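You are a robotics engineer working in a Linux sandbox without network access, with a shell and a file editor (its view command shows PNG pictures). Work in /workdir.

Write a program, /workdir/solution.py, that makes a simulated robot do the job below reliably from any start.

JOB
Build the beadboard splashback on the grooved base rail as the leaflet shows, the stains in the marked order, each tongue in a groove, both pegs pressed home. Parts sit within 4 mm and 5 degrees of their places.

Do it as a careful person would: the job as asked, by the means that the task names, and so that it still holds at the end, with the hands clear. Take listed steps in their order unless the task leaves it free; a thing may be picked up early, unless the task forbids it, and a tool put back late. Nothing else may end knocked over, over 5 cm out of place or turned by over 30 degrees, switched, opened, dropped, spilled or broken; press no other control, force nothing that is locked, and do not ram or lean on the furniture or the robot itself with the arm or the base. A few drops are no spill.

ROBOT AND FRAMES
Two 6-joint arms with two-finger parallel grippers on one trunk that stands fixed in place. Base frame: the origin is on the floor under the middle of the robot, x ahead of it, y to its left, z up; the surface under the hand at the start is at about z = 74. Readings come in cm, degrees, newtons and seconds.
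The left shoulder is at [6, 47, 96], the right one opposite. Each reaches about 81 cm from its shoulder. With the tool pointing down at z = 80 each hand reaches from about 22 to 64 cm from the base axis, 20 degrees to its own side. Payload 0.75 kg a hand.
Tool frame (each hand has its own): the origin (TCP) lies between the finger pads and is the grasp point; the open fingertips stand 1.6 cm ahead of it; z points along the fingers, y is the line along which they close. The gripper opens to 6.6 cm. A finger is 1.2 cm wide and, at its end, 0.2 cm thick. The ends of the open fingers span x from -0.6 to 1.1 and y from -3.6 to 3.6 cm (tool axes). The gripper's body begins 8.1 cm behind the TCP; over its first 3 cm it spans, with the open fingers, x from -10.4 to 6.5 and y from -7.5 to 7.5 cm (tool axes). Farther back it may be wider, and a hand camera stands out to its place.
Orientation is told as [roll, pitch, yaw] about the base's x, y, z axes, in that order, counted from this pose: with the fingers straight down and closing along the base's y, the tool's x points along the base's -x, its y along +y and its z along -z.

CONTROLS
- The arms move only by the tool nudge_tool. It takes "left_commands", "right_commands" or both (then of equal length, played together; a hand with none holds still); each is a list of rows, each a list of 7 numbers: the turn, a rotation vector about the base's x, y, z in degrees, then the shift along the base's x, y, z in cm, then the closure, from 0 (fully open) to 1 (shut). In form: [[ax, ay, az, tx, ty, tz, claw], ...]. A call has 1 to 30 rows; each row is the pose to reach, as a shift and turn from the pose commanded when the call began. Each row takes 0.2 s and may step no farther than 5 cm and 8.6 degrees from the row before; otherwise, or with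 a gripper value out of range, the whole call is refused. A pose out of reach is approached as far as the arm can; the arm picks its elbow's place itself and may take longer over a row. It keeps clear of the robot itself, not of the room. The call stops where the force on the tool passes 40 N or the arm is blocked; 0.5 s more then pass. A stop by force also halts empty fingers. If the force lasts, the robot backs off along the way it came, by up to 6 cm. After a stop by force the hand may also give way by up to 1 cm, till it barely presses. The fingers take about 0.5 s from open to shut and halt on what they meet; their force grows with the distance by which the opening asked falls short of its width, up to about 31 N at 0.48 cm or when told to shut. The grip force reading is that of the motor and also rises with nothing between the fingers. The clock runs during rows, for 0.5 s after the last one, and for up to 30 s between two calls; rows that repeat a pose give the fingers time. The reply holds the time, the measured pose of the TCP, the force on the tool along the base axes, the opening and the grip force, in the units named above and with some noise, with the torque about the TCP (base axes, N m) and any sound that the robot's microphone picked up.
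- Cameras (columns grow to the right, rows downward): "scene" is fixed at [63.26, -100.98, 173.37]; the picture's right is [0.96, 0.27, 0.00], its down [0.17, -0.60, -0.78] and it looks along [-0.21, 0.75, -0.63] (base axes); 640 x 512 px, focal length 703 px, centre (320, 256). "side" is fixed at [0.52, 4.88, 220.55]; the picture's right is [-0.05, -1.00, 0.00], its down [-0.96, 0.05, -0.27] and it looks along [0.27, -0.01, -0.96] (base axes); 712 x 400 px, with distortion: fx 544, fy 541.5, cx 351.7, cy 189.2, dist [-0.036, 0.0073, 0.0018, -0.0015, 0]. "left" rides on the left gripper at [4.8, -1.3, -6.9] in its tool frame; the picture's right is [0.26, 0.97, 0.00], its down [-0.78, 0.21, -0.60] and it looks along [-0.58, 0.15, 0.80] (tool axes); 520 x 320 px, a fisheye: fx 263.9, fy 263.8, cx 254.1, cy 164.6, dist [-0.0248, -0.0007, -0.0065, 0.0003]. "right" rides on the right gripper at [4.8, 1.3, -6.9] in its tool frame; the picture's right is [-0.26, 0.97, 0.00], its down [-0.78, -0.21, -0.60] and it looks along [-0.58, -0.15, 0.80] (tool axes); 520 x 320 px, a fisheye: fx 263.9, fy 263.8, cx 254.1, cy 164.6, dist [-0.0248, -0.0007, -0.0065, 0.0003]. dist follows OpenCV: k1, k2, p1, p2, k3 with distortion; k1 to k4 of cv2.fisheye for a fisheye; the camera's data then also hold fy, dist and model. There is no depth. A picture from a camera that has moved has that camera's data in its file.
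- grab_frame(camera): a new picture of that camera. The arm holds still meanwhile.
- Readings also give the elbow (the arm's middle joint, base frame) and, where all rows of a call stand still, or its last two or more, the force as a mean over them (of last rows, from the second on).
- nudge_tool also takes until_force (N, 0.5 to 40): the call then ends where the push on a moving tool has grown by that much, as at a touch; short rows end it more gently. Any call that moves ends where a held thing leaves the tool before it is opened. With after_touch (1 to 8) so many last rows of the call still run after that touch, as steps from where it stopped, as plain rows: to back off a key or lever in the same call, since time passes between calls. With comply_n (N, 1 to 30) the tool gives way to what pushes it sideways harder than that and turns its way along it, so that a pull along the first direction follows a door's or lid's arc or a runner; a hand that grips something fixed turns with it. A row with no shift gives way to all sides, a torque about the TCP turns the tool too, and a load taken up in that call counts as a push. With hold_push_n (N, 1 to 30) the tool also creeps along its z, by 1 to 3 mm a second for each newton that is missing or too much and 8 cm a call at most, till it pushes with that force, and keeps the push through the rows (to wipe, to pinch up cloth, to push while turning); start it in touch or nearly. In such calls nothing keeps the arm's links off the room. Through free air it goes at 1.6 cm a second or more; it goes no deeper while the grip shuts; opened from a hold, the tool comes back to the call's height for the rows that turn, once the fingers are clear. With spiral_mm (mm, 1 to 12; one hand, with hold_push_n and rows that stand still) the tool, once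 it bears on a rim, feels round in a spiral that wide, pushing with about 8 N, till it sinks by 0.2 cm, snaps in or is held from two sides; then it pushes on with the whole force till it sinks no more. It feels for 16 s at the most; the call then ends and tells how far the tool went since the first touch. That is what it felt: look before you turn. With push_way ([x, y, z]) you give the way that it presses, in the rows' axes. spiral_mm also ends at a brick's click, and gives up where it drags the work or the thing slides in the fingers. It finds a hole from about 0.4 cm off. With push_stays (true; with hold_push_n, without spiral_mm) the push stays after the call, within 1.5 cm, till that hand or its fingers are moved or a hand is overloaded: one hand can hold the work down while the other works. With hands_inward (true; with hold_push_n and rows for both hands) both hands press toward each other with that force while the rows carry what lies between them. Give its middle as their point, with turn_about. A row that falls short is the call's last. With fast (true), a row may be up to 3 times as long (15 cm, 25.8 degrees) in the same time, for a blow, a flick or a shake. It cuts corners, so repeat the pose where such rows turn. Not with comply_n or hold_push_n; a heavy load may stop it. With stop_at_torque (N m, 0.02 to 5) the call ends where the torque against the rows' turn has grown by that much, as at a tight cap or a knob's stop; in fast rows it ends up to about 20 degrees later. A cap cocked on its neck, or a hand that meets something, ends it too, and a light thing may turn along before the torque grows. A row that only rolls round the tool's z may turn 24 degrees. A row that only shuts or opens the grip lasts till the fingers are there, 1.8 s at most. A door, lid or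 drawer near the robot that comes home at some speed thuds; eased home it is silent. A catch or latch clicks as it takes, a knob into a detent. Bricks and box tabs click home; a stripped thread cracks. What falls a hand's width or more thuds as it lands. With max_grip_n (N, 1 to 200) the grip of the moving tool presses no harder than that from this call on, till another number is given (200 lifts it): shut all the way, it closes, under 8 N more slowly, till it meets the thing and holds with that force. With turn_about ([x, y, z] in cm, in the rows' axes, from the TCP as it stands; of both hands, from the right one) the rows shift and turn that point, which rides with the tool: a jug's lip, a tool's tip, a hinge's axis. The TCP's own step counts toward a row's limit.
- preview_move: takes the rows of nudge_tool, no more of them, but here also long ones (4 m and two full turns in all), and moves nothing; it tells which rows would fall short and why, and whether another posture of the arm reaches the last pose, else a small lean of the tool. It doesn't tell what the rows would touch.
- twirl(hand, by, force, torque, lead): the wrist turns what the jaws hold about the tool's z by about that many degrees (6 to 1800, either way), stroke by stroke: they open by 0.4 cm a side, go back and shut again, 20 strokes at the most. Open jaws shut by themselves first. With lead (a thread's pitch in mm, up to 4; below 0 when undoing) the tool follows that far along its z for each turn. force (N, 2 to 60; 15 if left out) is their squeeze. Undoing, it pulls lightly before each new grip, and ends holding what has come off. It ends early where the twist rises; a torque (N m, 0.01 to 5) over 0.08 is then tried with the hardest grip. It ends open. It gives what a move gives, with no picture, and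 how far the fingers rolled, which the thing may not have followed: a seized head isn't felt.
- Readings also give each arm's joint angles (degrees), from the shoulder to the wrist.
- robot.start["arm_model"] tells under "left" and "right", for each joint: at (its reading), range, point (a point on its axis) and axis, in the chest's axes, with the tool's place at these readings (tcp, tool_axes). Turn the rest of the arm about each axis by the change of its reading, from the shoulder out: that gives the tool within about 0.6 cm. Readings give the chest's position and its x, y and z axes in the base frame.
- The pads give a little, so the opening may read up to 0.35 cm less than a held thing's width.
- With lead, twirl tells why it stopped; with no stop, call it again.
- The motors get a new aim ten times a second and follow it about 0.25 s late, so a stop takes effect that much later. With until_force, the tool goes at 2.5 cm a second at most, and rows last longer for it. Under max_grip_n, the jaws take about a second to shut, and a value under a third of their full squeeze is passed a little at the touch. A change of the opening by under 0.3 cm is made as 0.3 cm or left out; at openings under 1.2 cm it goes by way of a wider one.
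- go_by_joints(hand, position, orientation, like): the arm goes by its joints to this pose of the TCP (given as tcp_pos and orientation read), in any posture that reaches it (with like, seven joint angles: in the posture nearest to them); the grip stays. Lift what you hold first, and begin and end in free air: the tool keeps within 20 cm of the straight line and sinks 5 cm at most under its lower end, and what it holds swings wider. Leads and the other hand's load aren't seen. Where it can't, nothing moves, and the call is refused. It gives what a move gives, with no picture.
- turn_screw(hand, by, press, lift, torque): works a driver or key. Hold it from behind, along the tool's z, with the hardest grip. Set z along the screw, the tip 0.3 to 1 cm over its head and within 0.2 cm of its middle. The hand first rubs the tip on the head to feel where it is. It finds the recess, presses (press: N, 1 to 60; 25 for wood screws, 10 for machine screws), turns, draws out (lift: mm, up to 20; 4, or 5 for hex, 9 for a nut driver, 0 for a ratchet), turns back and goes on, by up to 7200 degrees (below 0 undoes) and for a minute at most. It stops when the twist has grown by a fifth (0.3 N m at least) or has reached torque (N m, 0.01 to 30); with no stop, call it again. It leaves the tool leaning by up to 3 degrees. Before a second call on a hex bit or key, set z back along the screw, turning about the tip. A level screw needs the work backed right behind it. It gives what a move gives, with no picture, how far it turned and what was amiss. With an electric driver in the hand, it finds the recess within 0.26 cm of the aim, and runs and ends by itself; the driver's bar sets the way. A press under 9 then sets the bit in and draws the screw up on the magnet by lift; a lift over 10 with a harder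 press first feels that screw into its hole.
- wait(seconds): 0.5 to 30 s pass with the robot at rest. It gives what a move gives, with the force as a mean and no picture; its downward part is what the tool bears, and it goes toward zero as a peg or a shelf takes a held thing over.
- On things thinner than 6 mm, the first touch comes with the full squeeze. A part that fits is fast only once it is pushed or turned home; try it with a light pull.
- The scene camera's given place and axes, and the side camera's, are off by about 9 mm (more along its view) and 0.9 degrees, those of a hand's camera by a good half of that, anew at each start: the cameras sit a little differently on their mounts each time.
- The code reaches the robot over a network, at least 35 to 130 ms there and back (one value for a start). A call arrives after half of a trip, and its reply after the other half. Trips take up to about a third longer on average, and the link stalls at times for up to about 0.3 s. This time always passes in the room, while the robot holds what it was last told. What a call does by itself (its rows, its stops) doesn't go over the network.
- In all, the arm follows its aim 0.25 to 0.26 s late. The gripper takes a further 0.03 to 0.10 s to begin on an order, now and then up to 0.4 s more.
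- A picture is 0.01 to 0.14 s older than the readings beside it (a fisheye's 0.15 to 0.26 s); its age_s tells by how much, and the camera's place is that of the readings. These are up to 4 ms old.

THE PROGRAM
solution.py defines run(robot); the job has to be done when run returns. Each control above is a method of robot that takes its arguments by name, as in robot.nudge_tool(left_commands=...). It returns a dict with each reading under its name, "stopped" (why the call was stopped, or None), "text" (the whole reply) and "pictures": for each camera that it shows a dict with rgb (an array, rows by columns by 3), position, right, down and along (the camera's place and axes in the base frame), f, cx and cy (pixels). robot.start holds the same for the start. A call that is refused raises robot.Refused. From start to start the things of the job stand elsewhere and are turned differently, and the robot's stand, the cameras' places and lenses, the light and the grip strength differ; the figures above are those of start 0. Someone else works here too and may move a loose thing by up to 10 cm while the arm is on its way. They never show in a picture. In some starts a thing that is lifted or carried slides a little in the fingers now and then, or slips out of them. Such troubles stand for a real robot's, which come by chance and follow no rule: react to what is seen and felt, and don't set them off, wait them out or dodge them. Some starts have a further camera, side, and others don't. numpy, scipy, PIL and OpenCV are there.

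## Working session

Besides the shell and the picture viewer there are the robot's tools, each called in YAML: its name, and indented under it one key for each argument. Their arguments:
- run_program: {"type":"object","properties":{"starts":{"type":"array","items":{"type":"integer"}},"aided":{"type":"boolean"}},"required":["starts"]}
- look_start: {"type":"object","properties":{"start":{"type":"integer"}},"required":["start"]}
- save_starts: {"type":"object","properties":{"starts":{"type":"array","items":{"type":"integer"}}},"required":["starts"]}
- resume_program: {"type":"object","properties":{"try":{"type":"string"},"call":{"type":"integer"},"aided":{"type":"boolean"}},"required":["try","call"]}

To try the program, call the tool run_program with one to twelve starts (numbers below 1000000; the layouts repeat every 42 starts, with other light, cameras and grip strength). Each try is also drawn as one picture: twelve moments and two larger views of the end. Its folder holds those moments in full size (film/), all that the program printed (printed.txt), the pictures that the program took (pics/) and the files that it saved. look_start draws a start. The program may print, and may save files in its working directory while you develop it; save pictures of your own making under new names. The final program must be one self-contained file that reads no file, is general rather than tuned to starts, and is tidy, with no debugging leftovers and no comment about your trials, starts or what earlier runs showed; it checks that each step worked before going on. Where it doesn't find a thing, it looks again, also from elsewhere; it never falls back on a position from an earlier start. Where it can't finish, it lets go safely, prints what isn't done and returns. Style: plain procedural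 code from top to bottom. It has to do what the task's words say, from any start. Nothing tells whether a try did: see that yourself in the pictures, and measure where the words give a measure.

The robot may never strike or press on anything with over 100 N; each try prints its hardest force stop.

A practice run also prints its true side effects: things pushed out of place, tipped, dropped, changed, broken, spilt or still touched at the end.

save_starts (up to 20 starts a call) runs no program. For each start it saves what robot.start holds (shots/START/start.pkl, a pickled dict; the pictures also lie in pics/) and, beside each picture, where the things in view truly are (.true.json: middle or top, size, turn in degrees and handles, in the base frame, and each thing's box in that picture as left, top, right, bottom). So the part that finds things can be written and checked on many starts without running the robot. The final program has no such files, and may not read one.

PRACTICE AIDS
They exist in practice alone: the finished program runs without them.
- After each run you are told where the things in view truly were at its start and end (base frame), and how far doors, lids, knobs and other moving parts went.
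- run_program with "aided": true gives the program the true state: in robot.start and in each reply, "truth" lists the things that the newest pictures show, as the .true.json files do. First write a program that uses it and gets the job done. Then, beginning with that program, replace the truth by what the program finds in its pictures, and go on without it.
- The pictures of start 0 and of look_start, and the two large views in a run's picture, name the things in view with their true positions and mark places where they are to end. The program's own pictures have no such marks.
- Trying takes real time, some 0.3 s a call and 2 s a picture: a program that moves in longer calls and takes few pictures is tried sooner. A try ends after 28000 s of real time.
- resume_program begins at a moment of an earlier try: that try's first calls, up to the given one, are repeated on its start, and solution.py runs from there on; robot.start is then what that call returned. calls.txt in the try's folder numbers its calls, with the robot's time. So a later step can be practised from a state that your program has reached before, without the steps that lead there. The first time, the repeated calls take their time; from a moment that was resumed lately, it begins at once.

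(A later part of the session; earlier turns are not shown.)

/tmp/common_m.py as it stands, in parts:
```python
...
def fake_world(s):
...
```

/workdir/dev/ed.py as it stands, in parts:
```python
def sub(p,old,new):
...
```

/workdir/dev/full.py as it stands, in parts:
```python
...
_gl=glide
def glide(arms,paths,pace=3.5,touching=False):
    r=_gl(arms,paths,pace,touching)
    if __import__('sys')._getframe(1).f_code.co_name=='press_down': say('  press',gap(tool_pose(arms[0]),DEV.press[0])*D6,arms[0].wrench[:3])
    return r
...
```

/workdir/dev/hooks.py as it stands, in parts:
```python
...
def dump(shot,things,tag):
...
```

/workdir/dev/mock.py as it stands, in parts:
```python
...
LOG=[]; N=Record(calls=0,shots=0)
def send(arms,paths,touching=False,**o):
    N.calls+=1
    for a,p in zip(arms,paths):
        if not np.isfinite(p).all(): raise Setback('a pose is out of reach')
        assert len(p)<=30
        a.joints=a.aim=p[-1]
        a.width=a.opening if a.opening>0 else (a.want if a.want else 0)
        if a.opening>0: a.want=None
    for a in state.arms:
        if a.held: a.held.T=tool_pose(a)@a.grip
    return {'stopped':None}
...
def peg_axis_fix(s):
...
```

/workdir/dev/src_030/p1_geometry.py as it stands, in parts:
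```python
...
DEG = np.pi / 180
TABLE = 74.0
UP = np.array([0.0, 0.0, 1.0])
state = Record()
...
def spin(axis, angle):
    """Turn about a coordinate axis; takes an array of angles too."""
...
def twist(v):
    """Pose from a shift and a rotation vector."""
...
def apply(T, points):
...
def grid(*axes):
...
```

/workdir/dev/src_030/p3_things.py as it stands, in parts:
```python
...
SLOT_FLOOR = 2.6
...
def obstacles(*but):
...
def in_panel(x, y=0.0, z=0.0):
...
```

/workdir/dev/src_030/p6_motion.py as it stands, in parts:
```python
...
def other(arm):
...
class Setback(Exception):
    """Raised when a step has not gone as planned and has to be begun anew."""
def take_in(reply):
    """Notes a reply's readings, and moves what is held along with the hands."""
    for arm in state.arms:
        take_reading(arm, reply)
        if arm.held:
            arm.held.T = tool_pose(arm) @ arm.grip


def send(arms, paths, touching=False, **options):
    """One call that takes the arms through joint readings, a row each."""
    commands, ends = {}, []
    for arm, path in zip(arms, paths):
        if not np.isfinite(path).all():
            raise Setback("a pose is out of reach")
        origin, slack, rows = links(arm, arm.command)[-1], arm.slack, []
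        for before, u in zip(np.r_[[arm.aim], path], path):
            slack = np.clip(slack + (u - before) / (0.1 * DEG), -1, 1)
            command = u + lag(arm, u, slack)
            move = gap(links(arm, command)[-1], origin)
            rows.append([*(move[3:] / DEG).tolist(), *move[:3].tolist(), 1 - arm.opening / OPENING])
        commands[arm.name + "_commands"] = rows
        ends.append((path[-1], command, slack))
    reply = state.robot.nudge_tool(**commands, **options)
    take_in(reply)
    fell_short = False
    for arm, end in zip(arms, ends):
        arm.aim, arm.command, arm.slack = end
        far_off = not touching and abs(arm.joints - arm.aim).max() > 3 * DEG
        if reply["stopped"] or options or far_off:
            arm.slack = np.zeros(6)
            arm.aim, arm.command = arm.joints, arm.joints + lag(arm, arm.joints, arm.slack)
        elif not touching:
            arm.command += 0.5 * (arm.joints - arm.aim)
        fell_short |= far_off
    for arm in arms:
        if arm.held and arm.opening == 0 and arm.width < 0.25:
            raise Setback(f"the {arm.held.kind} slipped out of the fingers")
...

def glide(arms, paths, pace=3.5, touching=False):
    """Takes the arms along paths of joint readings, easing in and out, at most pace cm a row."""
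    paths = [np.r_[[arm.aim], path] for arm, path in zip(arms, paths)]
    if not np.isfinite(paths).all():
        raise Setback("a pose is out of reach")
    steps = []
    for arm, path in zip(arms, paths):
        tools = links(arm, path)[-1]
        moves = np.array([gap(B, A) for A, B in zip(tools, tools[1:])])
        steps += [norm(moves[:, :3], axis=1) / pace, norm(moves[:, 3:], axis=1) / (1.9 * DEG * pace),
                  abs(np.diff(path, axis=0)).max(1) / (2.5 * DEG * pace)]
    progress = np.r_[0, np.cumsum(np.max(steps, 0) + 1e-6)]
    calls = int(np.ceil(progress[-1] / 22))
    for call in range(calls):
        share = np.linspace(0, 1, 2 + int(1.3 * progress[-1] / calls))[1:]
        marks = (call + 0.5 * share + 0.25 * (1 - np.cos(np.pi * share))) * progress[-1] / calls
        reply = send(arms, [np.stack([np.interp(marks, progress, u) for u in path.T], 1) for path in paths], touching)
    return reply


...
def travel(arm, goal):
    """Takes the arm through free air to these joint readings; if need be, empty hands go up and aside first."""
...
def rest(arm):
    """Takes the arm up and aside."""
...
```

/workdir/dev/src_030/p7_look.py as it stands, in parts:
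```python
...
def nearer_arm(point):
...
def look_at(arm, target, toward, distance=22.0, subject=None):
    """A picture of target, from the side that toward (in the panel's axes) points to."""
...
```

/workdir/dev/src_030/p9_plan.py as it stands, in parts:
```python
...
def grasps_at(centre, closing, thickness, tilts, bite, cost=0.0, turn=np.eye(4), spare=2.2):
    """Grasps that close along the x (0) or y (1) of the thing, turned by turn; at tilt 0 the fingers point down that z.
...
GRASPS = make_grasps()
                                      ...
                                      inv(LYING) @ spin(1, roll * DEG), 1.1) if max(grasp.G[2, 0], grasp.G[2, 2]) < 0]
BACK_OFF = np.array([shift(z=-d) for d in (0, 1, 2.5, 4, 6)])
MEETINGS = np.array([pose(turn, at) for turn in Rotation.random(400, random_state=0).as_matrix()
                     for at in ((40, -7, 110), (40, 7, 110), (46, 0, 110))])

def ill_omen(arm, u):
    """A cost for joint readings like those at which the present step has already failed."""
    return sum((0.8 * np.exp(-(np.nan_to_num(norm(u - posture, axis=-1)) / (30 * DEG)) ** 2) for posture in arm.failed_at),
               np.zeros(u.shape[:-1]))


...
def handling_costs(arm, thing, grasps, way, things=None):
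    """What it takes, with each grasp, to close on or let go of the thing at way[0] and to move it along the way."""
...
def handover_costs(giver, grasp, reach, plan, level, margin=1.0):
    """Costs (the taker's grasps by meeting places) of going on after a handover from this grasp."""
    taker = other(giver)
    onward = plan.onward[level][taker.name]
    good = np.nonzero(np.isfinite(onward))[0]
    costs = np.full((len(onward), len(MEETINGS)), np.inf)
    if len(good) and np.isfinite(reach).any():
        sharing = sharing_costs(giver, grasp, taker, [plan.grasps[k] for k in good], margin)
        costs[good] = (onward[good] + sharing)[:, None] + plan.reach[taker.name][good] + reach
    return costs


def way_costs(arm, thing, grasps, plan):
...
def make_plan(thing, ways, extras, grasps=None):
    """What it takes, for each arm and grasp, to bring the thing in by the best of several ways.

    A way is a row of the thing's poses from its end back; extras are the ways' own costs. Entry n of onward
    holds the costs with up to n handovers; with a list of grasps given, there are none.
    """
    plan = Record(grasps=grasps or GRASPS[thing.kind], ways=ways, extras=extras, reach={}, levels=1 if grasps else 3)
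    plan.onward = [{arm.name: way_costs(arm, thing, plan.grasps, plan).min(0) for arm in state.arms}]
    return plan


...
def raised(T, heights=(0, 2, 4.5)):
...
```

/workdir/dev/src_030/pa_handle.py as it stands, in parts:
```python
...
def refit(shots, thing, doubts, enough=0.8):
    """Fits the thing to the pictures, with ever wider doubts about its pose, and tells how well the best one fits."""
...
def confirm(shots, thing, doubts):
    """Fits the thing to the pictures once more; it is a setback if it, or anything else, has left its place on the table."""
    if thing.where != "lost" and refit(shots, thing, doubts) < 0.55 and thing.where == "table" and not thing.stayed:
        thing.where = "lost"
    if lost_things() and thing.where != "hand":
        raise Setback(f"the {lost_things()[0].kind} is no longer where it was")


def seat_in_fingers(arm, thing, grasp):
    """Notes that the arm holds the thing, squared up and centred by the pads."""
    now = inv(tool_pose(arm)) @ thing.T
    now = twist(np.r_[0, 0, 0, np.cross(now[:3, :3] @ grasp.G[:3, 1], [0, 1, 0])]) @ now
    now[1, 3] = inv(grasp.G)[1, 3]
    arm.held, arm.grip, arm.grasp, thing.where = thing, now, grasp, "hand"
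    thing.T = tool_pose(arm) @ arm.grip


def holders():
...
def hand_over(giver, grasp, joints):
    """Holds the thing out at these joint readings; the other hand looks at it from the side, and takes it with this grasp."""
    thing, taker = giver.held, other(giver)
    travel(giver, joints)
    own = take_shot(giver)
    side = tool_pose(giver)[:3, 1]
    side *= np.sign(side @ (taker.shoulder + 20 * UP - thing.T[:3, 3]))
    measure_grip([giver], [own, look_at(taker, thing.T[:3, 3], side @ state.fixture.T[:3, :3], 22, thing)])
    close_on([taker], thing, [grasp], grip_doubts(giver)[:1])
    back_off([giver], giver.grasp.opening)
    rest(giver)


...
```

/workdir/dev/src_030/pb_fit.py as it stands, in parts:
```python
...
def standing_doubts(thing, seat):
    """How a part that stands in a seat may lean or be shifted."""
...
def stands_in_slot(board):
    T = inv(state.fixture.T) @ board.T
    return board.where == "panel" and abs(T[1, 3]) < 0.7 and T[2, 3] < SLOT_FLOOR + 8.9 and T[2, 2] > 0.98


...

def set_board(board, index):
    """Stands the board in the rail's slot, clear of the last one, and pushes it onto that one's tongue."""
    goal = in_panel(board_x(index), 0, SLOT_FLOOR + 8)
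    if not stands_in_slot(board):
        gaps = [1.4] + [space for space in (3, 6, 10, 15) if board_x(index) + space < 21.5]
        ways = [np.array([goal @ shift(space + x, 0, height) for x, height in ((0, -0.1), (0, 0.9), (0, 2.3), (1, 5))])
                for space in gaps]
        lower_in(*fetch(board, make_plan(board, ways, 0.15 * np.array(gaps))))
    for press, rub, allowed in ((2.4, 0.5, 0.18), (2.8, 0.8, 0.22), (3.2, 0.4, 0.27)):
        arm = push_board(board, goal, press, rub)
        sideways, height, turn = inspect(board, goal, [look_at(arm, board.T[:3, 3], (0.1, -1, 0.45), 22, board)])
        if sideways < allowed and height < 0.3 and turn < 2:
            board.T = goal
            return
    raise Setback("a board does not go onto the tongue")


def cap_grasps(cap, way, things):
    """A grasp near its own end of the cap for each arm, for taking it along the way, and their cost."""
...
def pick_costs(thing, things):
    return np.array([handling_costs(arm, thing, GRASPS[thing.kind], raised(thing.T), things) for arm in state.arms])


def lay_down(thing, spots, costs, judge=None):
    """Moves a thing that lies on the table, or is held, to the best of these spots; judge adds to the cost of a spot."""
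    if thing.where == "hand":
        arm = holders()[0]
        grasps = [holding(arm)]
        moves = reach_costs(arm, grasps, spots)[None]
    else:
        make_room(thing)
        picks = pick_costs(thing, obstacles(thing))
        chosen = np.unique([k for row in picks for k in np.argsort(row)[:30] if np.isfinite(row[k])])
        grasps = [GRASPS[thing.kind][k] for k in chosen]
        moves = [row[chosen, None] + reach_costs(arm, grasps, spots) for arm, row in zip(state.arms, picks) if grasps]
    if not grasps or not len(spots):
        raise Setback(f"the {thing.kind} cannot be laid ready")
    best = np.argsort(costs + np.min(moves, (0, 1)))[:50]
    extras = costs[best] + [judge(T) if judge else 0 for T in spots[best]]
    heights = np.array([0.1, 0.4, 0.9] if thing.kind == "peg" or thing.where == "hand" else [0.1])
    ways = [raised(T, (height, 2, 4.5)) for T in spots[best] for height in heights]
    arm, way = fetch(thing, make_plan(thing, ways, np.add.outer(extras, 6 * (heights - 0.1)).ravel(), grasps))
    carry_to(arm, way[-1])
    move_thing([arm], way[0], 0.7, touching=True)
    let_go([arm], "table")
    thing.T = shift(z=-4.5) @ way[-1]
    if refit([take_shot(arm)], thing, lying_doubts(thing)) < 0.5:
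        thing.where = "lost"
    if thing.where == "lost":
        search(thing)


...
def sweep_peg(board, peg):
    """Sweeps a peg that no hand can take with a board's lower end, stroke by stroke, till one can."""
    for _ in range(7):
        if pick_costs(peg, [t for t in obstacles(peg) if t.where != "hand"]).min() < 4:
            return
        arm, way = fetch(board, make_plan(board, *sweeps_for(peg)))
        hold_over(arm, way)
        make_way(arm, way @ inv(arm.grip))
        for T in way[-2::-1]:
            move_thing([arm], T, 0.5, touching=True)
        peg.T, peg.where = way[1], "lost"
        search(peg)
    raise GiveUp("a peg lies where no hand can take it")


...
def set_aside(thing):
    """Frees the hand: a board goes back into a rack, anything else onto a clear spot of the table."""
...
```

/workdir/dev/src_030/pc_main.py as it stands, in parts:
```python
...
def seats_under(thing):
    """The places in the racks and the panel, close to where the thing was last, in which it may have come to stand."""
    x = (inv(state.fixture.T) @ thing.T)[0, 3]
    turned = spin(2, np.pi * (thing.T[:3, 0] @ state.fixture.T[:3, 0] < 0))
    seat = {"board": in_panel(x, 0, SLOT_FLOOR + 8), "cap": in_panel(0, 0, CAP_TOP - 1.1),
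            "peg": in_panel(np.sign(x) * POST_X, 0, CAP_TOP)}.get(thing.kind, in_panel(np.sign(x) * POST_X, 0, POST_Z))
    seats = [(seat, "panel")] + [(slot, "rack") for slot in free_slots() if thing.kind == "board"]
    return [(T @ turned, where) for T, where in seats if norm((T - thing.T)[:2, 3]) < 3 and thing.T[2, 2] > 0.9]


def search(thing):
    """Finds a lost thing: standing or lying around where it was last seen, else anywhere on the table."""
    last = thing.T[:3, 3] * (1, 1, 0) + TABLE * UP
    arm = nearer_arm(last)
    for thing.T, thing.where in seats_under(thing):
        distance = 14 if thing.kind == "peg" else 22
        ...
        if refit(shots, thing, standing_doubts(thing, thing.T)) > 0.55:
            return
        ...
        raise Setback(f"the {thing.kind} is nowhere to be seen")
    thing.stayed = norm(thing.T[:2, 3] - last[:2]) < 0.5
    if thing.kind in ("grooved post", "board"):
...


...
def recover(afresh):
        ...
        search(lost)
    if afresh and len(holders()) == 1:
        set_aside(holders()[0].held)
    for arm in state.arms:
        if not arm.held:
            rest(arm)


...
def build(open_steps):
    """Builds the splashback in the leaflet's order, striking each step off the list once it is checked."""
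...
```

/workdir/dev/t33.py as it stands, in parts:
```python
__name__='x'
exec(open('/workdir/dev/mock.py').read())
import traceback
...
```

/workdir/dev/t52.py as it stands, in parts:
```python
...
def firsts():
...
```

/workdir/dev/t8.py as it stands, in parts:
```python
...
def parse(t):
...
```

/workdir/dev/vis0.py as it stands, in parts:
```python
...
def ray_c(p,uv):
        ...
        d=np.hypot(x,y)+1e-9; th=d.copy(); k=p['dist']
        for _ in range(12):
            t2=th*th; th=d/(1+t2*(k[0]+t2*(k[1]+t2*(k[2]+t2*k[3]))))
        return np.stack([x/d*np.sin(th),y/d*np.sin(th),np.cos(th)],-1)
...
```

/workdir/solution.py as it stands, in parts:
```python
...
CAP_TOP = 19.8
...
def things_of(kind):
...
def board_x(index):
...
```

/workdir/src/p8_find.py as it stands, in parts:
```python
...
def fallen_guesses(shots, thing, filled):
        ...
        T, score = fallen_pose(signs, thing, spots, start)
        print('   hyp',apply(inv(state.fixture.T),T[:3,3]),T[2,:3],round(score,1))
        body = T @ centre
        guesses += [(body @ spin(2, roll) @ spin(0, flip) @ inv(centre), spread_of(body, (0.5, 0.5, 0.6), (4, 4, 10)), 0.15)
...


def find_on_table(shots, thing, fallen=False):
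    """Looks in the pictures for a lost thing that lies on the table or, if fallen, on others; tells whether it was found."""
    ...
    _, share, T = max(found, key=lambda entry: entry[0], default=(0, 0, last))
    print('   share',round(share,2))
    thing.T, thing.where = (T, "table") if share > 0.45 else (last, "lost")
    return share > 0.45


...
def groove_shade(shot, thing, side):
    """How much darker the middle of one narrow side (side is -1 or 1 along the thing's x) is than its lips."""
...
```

View /workdir/v/m.png

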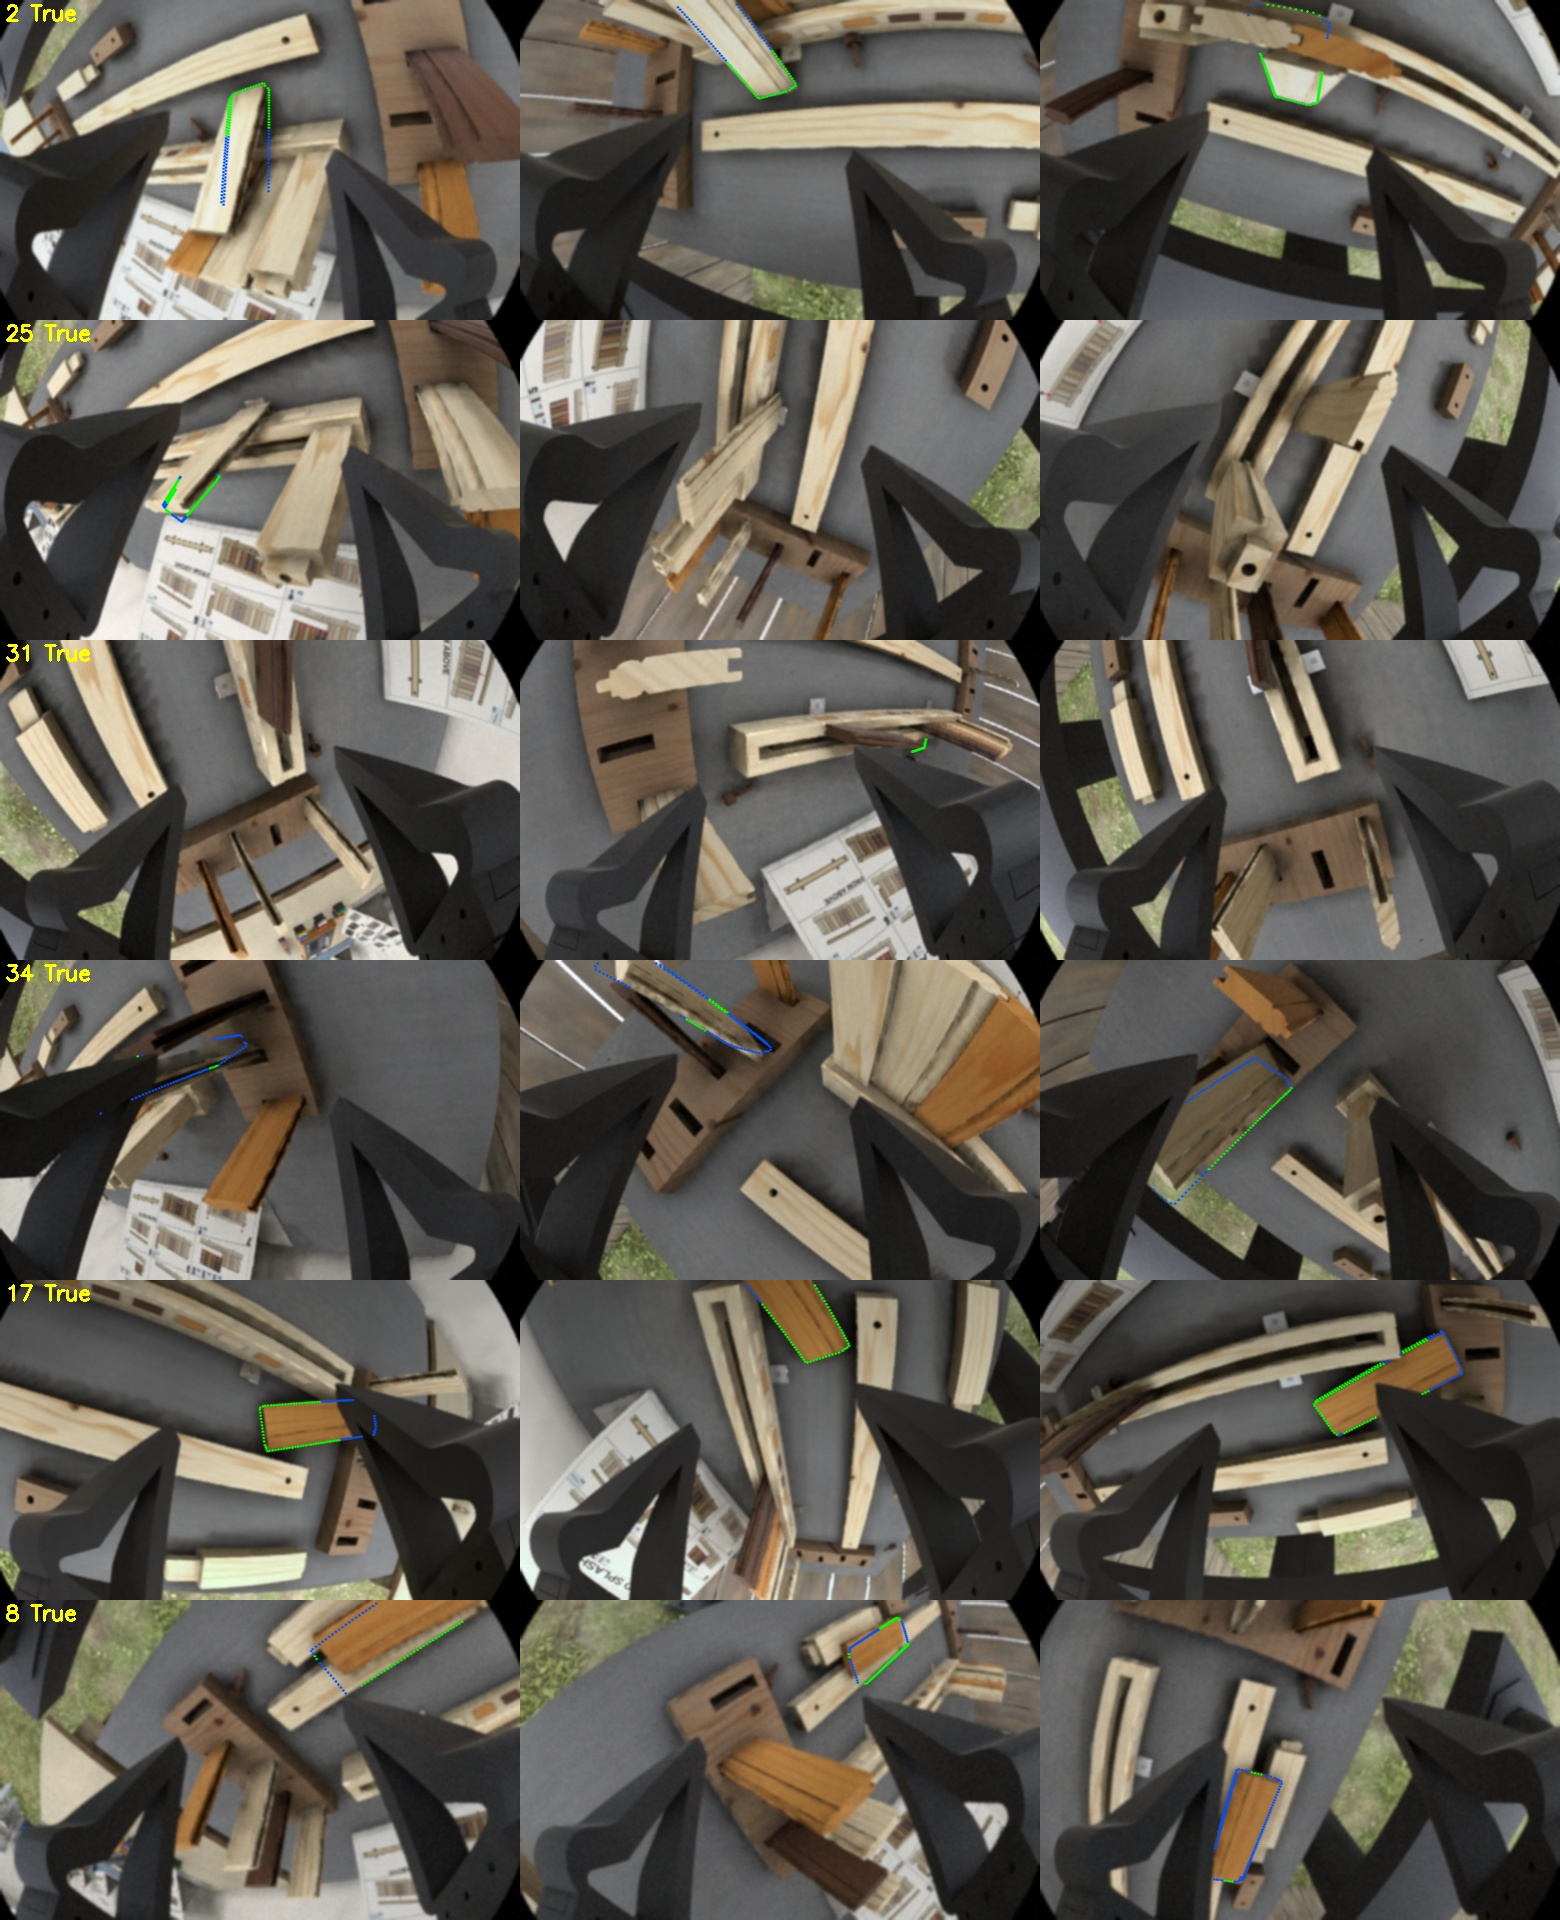

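```bash
cd /workdir; cat > dev/t53.py <<'EOF'
exec(open('/workdir/dev/t52.py').read().split("if __name__")[0])
import os
F=firsts()
for k in map(int,sys.argv[1:]):
    f=F[k][0]; c=f'/tmp/drop{k}.pkl'
    if not os.path.exists(c):
        s,sh,i=pickle.load(open(f,'rb')); vars(state).update(vars(s)); shots=[Record(**x) for x in sh]; t=state.things[i]
        sys.stdout=open('/dev/null','w'); find_on_table(shots,t,True); sys.stdout=sys.__stdout__; pickle.dump((state,i),open(c,'wb'))
    s,i=pickle.load(open(c,'rb')); vars(state).update(vars(s)); t=state.things[i]
    for a in state.arms: a.failed_at=[]
    P=pick_costs(t,obstacles(t)); fixed=pick_costs(t,[o for o in obstacles(t) if o.where!='table'])
    print(k,apply(inv(state.fixture.T),t.T[:3,3]),t.T[2,:3],P.min(1),np.isfinite(P).sum(1),'noloose',fixed.min(1),flush=True)
EOF
export OMP_NUM_THREADS=1 OPENBLAS_NUM_THREADS=1; (python3 dev/t53.py 2 4 6 8 10 12 16 18 20 30 34 > /tmp/a0.txt 2>&1 &  python3 dev/t53.py 3 5 7 9 11 15 17 19 21 23 27 29 33 35 > /tmp/a1.txt 2>&1; wait); cat /tmp/a0.txt /tmp/a1.txt | sort -n
```

```text
2 [-17.69  -3.03   6.92] [ 0.09 -0.55  0.83] [1.52  inf] [10  0] noloose [1.51  inf]
3 [ 35.39 -10.38   5.61] [ 0.93  0.37 -0.01] [ inf 0.55] [0 4] noloose [ inf 0.55]
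4 [-2.84 -6.56  0.61] [-0.01  1.    0.  ] [inf inf] [0 0] noloose [inf inf]
5 [-2.68 -5.57  2.25] [ 0.86 -0.51  0.01] [inf inf] [0 0] noloose [inf inf]
6 [-0.54 -7.92  0.61] [ 0.06 -1.    0.01] [4.15 2.37] [2 6] noloose [3.45 2.37]
7 [-11.77  -8.77   0.59] [ 0. -1. -0.] [2.91 2.24] [4 9] noloose [2.91 2.24]
8 [ 11.46 -16.17   4.12] [-0.01 -1.    0.07] [ inf 1.46] [ 0 26] noloose [ inf 1.46]
9 [-17.74  -7.41   0.21] [ 0.05 -1.   -0.01] [inf inf] [0 0] noloose [inf inf]
10 [ 6.18 -6.28  4.2 ] [ 0.04 -0.99  0.17] [inf 1.5] [ 0 19] noloose [inf 1.5]
11 [ 13.57 -15.33   3.05] [0.01 1.   0.07] [ inf 1.47] [ 0 12] noloose [ inf 1.47]
12 [45.33 -1.24  2.54] [ 0.3   0.93 -0.23] [ inf 1.52] [ 0 12] noloose [ inf 1.52]
15 [  7.71 -26.33   1.07] [ 0.04  1.   -0.  ] [1.61 1.52] [4 6] noloose [1.61 1.52]
16 [-16.16 -14.     2.76] [ 0.02 -1.   -0.  ] [1.66  inf] [15  0] noloose [1.47  inf]
17 [25.26 -5.54  2.29] [ 0.08  0.98 -0.19] [ inf 3.06] [0 1] noloose [ inf 2.88]
18 [28.3  -3.31  2.41] [-1.   -0.01  0.  ] [inf inf] [0 0] noloose [inf inf]
19 [-23.89 -10.66   2.87] [0.01 1.   0.01] [1.54  inf] [6 0] noloose [1.54  inf]
20 [-27.31 -23.75   0.34] [ 0.07 -1.    0.01] [2.79  inf] [2 0] noloose [2.79  inf]
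21 [-17.19  -4.75   2.4 ] [-1.    0.01 -0.  ] [inf inf] [0 0] noloose [inf inf]
23 [-29.58  -5.76   3.92] [ 0.25 -0.91  0.33] [inf inf] [0 0] noloose [inf inf]
27 [ -7.22 -13.01   3.37] [ 0.04 -1.    0.05] [1.51 1.98] [21  1] noloose [1.51 1.98]
29 [  6.06 -16.87   2.05] [-0.2   0.98  0.05] [inf inf] [0 0] noloose [1.64 1.54]
30 [-14.37 -14.76   2.62] [ 0.09  0.97 -0.24] [1.5 inf] [17  0] noloose [1.5 inf]
33 [-32.07 -10.51   5.43] [ 1. -0. -0.] [0.44  inf] [13  0] noloose [0.44  inf]
34 [-34.03  -6.66  12.06] [0.17 0.22 0.96] [0.64  inf] [31  0] noloose [0.64  inf]
35 [13.21  6.79  0.62] [-0. -1. -0.] [inf inf] [0 0] noloose [inf inf]
```

```bash
cd /workdir; cat > dev/t54.py <<'EOF'
exec(open('/workdir/dev/common.py').read())
sides=np.r_[-135:-44:15, 45:136:15]
fam={}
for z in ((-3,1.5),(-6.5,6.5),(-5,4.5,-1)):
  for r in (0,8,15):
    fam[f'W{z[0]}r{r}']=[g for zz in z for rr in {r,-r} for g in grasps_at((0,0,zz),0,4.8,sides,0.1-r*.0,1.0,spin(2,rr*DEG),spare=1.0)]
  for r in (0,20,35):
    fam[f'T{z[0]}r{r}']=[g for zz in z for rr in {r,-r} for g in grasps_at((-.2,0,zz),1,1.2,sides,-.8 if r else 0,1.0,spin(2,rr*DEG),spare=2.2)]
for k in map(int,sys.argv[1:]):
    s,i=pickle.load(open(f'/tmp/drop{k}.pkl','rb')); vars(state).update(vars(s)); t=state.things[i]
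    for a in state.arms: a.failed_at=[]
    o=[]
    for n,G in fam.items():
        P=np.array([handling_costs(a,t,G,raised(t.T)) for a in state.arms])
        if np.isfinite(P.min()): o.append(f'{n}:{P.min():.1f}/{np.isfinite(P).sum()}')
    print(k,*o,flush=True)
EOF
export OMP_NUM_THREADS=1 OPENBLAS_NUM_THREADS=1; (python3 dev/t54.py 4 5 9 18 > /tmp/a0.txt 2>&1 &  python3 dev/t54.py 21 23 35 29 > /tmp/a1.txt 2>&1; wait); cat /tmp/a0.txt /tmp/a1.txt | sort -n
```

```text
4
5 T-3r20:2.5/6 T-3r35:2.7/4 T-6.5r20:2.5/4 T-6.5r35:2.6/3 T-5r20:2.5/7 T-5r35:2.6/6
9
18 T-3r0:1.9/5 T-3r20:1.9/9 T-3r35:2.8/2 T-6.5r20:1.9/9 T-6.5r35:2.7/2 T-5r0:1.5/10 T-5r20:1.9/17 T-5r35:2.7/4
21 T-3r20:2.6/6 T-3r35:2.7/4 T-6.5r20:2.3/7 T-6.5r35:2.7/4 T-5r20:2.4/8 T-5r35:2.7/6
23 W-5r8:1.8/3 W-5r15:2.2/2
29 T-3r35:2.6/2
35
```

```bash
cd /workdir; cat > /tmp/e2.py <<'EOF'
exec(open('/workdir/dev/ed.py').read())
sub('src/p8_find.py',"""        print('   hyp',apply(inv(state.fixture.T),T[:3,3]),T[2,:3],round(score,1))\n""","")
sub('src/p8_find.py',"""    print('   share',round(share,2))\n""","")
sub('src/p6_motion.py',"def glide(arms, paths, pace=3.5, touching=False):","def glide(arms, paths, pace=3.0, touching=False):")
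sub('src/p6_motion.py',"def send(arms, paths, touching=False, **options):","def send(arms, paths, touching=False):")
sub('src/p6_motion.py',"nudge_tool(**commands, **options)","nudge_tool(**commands)")
sub('src/p6_motion.py','''if reply["stopped"] or options or far_off:''','''if reply["stopped"] or far_off:''')
sub('dev/full.py',"def glide(arms,paths,pace=3.5,touching=False):","def glide(arms,paths,pace=3.0,touching=False):")
sub('src/p9_plan.py','''BACK_OFF = np.array(''','''EDGE_GRASPS = [grasp for z, roll in grid((-5, 4.5), (-20, 0, 20)) for grasp in grasps_at(
    (-0.2, 0, z), 1, 1.2, np.r_[-120:-59:15, 60:121:15], -0.8, 1.5, spin(2, roll * DEG))]
BACK_OFF = np.array(''')
sub('src/p9_plan.py','''def ill_omen(arm, u):''','''def grasps_for(thing):
    """The grasps for a thing; a fallen board may also be taken askew by its edge, so that it tips into the fingers."""
    return GRASPS[thing.kind] + (EDGE_GRASPS if (thing.kind, thing.where) == ("board", "table") else [])


def ill_omen(arm, u):''')
sub('src/p9_plan.py',"grasps=grasps or GRASPS[thing.kind]","grasps=grasps or grasps_for(thing)")
sub('src/p9_plan.py','''    good = np.nonzero(np.isfinite(onward))[0]
    costs = np.full((len(onward), len(MEETINGS)), np.inf)''','''    good = np.nonzero(np.isfinite(onward[:plan.square]))[0]
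    costs = np.full((len(onward), len(MEETINGS)), np.inf)''')
sub('src/p9_plan.py',"ways=ways, extras=extras, reach={}, levels=1 if grasps else 3)","square=len(GRASPS[thing.kind]), ways=ways, extras=extras, reach={},\n                  levels=1 if grasps else 3)")
sub('src/pb_fit.py',"handling_costs(arm, thing, GRASPS[thing.kind], raised(thing.T), things)","handling_costs(arm, thing, grasps_for(thing), raised(thing.T), things)")
sub('src/pb_fit.py',"grasps = [GRASPS[thing.kind][k] for k in chosen]","grasps = [grasps_for(thing)[k] for k in chosen]")
sub('src/pa_handle.py','''    now = twist(np.r_[0, 0, 0, np.cross(now[:3, :3] @ grasp.G[:3, 1], [0, 1, 0])]) @ now''','''    closing = grasp.G[:3, 1].round() if thing.kind == "board" else grasp.G[:3, 1]
    now = twist(np.r_[0, 0, 0, np.cross(now[:3, :3] @ closing, [0, 1, 0])]) @ now''')
sub('src/pa_handle.py','''    thing, taker = giver.held, other(giver)
    travel(giver, joints)''','''    thing, taker = giver.held, other(giver)
    rest(taker)
    travel(giver, joints)''')
sub('src/pb_fit.py','''abs(T[1, 3]) < 0.7 and T[2, 3] < SLOT_FLOOR + 8.9 and T[2, 2] > 0.98''','''abs(T[1, 3]) < 0.7 and T[2, 3] < SLOT_FLOOR + 8.9 and min(T[0, 0], abs(T[2, 2])) > 0.98''')
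sub('src/pb_fit.py','''            board.T = goal
            return
    raise Setback("a board does not go onto the tongue")''','''            board.T = goal
            return
        if sideways > 0.35 and shows_groove(arm, board):
            board.T = board.T @ spin(2, np.pi)
            raise Setback("a board stands the wrong way round")
    raise Setback("a board does not go onto the tongue")''')
sub('src/pb_fit.py','''def set_board(board, index):''','''def shows_groove(arm, board):
    """Whether the board in the slot has its groove at the free edge, where the tongue belongs."""
    seat = in_panel(apply(inv(state.fixture.T), board.T[:3, 3])[0], 0, SLOT_FLOOR + 8)
    shot = look_at(arm, apply(seat, [2.4, 0, 2]), (1, -0.15, 0.7), 16, board)
    board.T = seat
    refit([shot], board, standing_doubts(board, seat)[:1])
    return groove_shade(shot, board, 1) > 0.3


def set_board(board, index):''')
sub('src/pc_main.py','''    seat = {"board": in_panel(x, 0, SLOT_FLOOR + 8)''','''    seat = {"board": in_panel(np.clip(x, -20, 21), 0, SLOT_FLOOR + 8)''')
sub('src/pc_main.py','''    last = thing.T[:3, 3] * (1, 1, 0) + TABLE * UP
    arm = nearer_arm(last)''','''    last, below = thing.T, thing.T[:3, 3] * (1, 1, 0) + TABLE * UP
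    arm = nearer_arm(below)''')
sub('src/pc_main.py','''        thing.where = "lost"
    rest(other(arm))
    shots = [look_at(arm, last, toward, 30)''','''    thing.T, thing.where = last, "lost"
    rest(other(arm))
    shots = [look_at(arm, below, toward, 30)''')
sub('src/pc_main.py','''norm(thing.T[:2, 3] - last[:2]) < 0.5''','''norm(thing.T[:2, 3] - below[:2]) < 0.5''')
sub('src/pc_main.py','''    if afresh and len(holders()) == 1:
        set_aside(holders()[0].held)
    for arm in state.arms:
        if not arm.held:
            rest(arm)
''','''    for arm in state.arms:
        if not arm.held:
            rest(arm)
    if afresh and len(holders()) == 1:
        set_aside(holders()[0].held)
''')
sub('src/pb_fit.py','for _ in range(7):\n        if pick_costs','for _ in range(12):\n        if pick_costs')
sub('dev/mock.py','def send(arms,paths,touching=False,**o):','def send(arms,paths,touching=False):')
EOF
python3 /tmp/e2.py; grep -n "lost_things\|\"lost\"" src/*.py | wc -l
cat > /tmp/m36.py <<'EOF'
exec(open('/workdir/dev/mock.py').read().split("if __name__")[0])
s=int(sys.argv[1]); d=fake_world(s); peg_axis_fix(s); state.robot=R
for a in state.arms: a.want=None
print(d,[(t.kind,apply(inv(state.fixture.T),t.T[:3,3]).round(1).tolist()) for t in state.things if t.where in('table','fixed')])
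_mp=make_plan
def make_plan(thing,ways,extras,grasps=None):
    p=_mp(thing,ways,extras,grasps)
    if thing.kind=='board' and len(ways[0])==4 and ways[0][0,2,3]>ways[0][1,2,3]+5:
        C=[way_costs(a,thing,p.grasps,p).min(1) for a in state.arms]
        for w,e,l,r in zip(ways,extras,*C): print('   ',apply(inv(state.fixture.T),w[2,:3,3])[:2],apply(inv(state.fixture.T),w[1,:3,3])[:2],f'{e:.1f} {l:.1f} {r:.1f}',end=';')
        print('\n',LOG[-6:],flush=True)
    return p
class Done(Exception): pass
def stand_post(*a): raise Done
try: build(list(range(15)))
except (Done,GiveUp) as e: print(repr(e),LOG)
EOF
OMP_NUM_THREADS=1 python3 /tmp/m36.py 36 | cut -c1-700 | sed 's/  */ /g'
```

```text
21
(5, 5) [('fixture', [0.0, 0.0, 0.0]), ('tongued post', [-20.7, -19.2, 1.3]), ('grooved post', [17.7, -23.2, 1.3]), ('cap', [1.4, -10.1, 1.1]), ('peg', [5.4, 6.9, 0.8]), ('peg', [15.5, 7.4, 0.8])]
 [9.41 7.35] [-0.79 7.35] 0.0 inf inf; [9.41 7.35] [-0.79 7.35] 0.0 inf inf; [9.41 8.35] [-0.79 8.35] 0.5 inf inf; [9.41 8.35] [-0.79 8.35] 0.5 inf inf; [9.41 6.35] [-0.79 6.35] 0.5 inf inf; [9.41 6.35] [-0.79 6.35] 0.5 inf inf; [2.04 8.65] [11.63 5.16] 1.0 inf inf; [2.04 8.65] [11.63 5.16] 1.0 inf inf; [9.18 6.05] [-0.4 9.54] 1.1 2.3 inf; [9.18 6.05] [-0.4 9.54] 1.1 2.2 inf; [2.04 8.65] [7.87 6.53] 1.4 2.3 inf; [2.04 8.65] [7.87 6.53] 1.4 2.4 inf; [9.41 7.35] [3.21 7.35] 1.5 inf inf; [9.41 7.35] [3.21 7.35] 1.5 inf inf; [2.38 9.59] [11.97 6.1 ] 1.5 inf inf; [2.38 9.59] [11.97 6.1 ] 1.5 inf inf;
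 ['parkC', 'l', 'SW']
 [5.31 6.95] [11.14 4.83] 0.0 inf 1.6; [5.31 6.95] [11.14 4.83] 0.0 1.4 1.6; [5.08 5.65] [11.28 5.65] 0.2 inf 1.0; [5.08 5.65] [11.28 5.65] 0.2 inf 1.0; [5.65 7.89] [11.48 5.77] 0.5 inf 2.2; [5.65 7.89] [11.48 5.77] 0.5 inf 2.2; [12.8 5.29] [3.21 8.78] 0.5 inf inf; [12.8 5.29] [3.21 8.78] 0.5 inf inf; [5.08 6.65] [11.28 6.65] 0.7 inf 1.7; [5.08 6.65] [11.28 6.65] 0.7 inf 1.6; [12.68 5.65] [2.48 5.65] 1.0 inf inf; [12.68 5.65] [2.48 5.65] 1.0 inf inf; [12.8 5.29] [6.97 7.41] 1.3 inf 3.0; [12.8 5.29] [6.97 7.41] 1.3 inf 3.0; [12.68 6.65] [2.48 6.65] 1.5 inf inf; [12.68 6.65] [2.48 6.65] 1.5 inf inf;
 ['parkC', 'l', 'SW', 'r', 'l', 'sw[9. 6.]']
 [9.2 5.04] [19.4 5.04] 0.0 inf 0.4; [16.8 5.04] [10.6 5.04] 4.0 inf 4.3; [9. 5.44] [18.8 5.44] 5.1 inf 6.7; [16.8 5.04] [6.6 5.04] 5.5 inf 6.0; [9.2 5.04] [15.4 5.04] 5.6 inf 6.0; [17. 5.44] [7.2 5.44] 7.2 inf 7.7; [9. 5.74] [18.8 5.74] 7.4 inf 7.9; [16.31 3.78] [7.82 8.68] 7.4 inf 9.2; [15.61 3. ] [8.68 9.93] 8.0 inf 10.0;
 ['SW', 'r', 'l', 'sw[9. 6.]', 'r', 'sw[13. 6.]']
 [16.28 4.25] [27.08 4.25] 0.0 inf 0.2; [16.01 3.93] [26.81 3.93] 0.0 inf 0.2; [17.28 4.58] [27.08 4.58] 4.1 inf 4.3; [17.48 4.88] [23.68 4.88] 4.6 inf 4.8; [17.48 4.88] [23.68 4.88] 4.6 inf 4.8; [17.28 5.48] [27.08 5.48] 4.6 inf 4.8; [17.48 5.88] [23.68 5.88] 5.1 inf 5.3; [17.48 5.88] [23.68 5.88] 5.1 inf 5.3; [17.26 4.43] [26.73 6.96] 5.2 inf 6.5; [17.48 4.88] [27.68 4.88] 5.6 inf 5.8; [17.48 4.88] [27.68 4.88] 5.6 inf 5.8; [17.51 3.4 ] [26. 8.3] 5.7 inf 6.2; [26.27 4.25] [15.47 4.25] 5.9 inf 7.4; [26.54 3.93] [15.74 3.93] 5.9 inf 7.4; [17.48 5.88] [27.68 5.88] 6.1 inf 6.4; [17.48 5.88] [27.68 5.88] 6.1 inf 6.
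 ['r', 'l', 'sw[9. 6.]', 'r', 'sw[13. 6.]', 'sw[21. 5.]']
 [11.3 7.7] [21.5 7.7] 0.0 inf 0.4; [11.3 7.7] [21.5 7.7] 0.0 inf 0.4; [11.3 6.7] [21.5 6.7] 0.5 inf 0.9; [11.3 6.7] [21.5 6.7] 0.5 inf 0.8; [11.3 8.7] [21.5 8.7] 0.5 inf 0.9; [11.3 8.7] [21.5 8.7] 0.5 inf 1.0; [11.3 7.7] [17.5 7.7] 1.1 inf 1.5; [11.3 7.7] [17.5 7.7] 1.1 inf 1.5; [11.53 6.4 ] [21.11 9.89] 1.6 inf 2.1; [11.53 6.4 ] [21.11 9.89] 1.6 inf 2.1; [11.3 8.7] [17.5 8.7] 1.6 inf 2.1; [11.3 8.7] [17.5 8.7] 1.6 inf 2.1; [11.3 6.7] [17.5 6.7] 1.6 inf 2.0; [11.3 6.7] [17.5 6.7] 1.6 inf 2.0; [11.53 6.4 ] [17.35 8.52] 1.9 inf 2.4; [11.53 6.4 ] [17.35 8.52] 1.9 inf 2.4;
 ['RA', 'l', 'r', 'parkG', 'r', 'SW']
Done() ['parkC', 'l', 'SW', 'r', 'l', 'sw[9. 6.]', 'r', 'sw[13. 6.]', 'sw[21. 5.]', 'sw[25. 5.]', 'RA', 'l', 'r', 'parkG', 'r', 'SW', 'r', 'sw[23. 8.]', 'RA', 'parkG', 'r']
```

```bash
cd /workdir; cat > /tmp/e3.py <<'EOF'
exec(open('/workdir/dev/ed.py').read())
sub('src/pc_main.py','''    seat = {"board": in_panel(np.clip(x, -20, 21), 0, SLOT_FLOOR + 8), "cap": in_panel(0, 0, CAP_TOP - 1.1),''','''    free = board_x(sum(board.where == "panel" for board in things_of("board")))
    seat = {"board": in_panel(np.clip(x, free, 21), 0, SLOT_FLOOR + 8), "cap": in_panel(0, 0, CAP_TOP - 1.1),''')
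EOF
python3 /tmp/e3.py; cat dev/mk.sh; dev/mockall.sh 2 17; dev/mk.sh dev/full.py; python3 -c "import ast;ast.parse(open('solution.py').read())"; tail -3 solution.py
```

```text
#!/bin/bash
cd /workdir; cat src/p*.py dev/hooks.py "$@" > solution.py; python3 -m py_compile solution.py
17 (5, 5) OK parkG l SW l sw[-14.   7.] RA parkG l|P r l|l|l|l|r g15|l g3|r g3|r|r|l r g3|r|P l r|C lr|G l|G r 474 95 66s 235
2 (10, -10) OK parkC r SW r sw[9. 7.] sw[18.  7.] RA parkG r SW r sw[ 0. -7.] sw[ 4. -6.] RA parkG r|P r l|l g3|l g3|l r g6|r g6|l r|r|r|r|l r g3|r|P r l r|C lr|G l|G r 560 116 88s 190
    t0=time.process_time()
    try: _run(Spy(robot))
    finally: say('end cpu',time.process_time()-t0,'rss',__import__('resource').getrusage(0).ru_maxrss//1024); print(str(getattr(DEV,'bad',[]))[:500])
```

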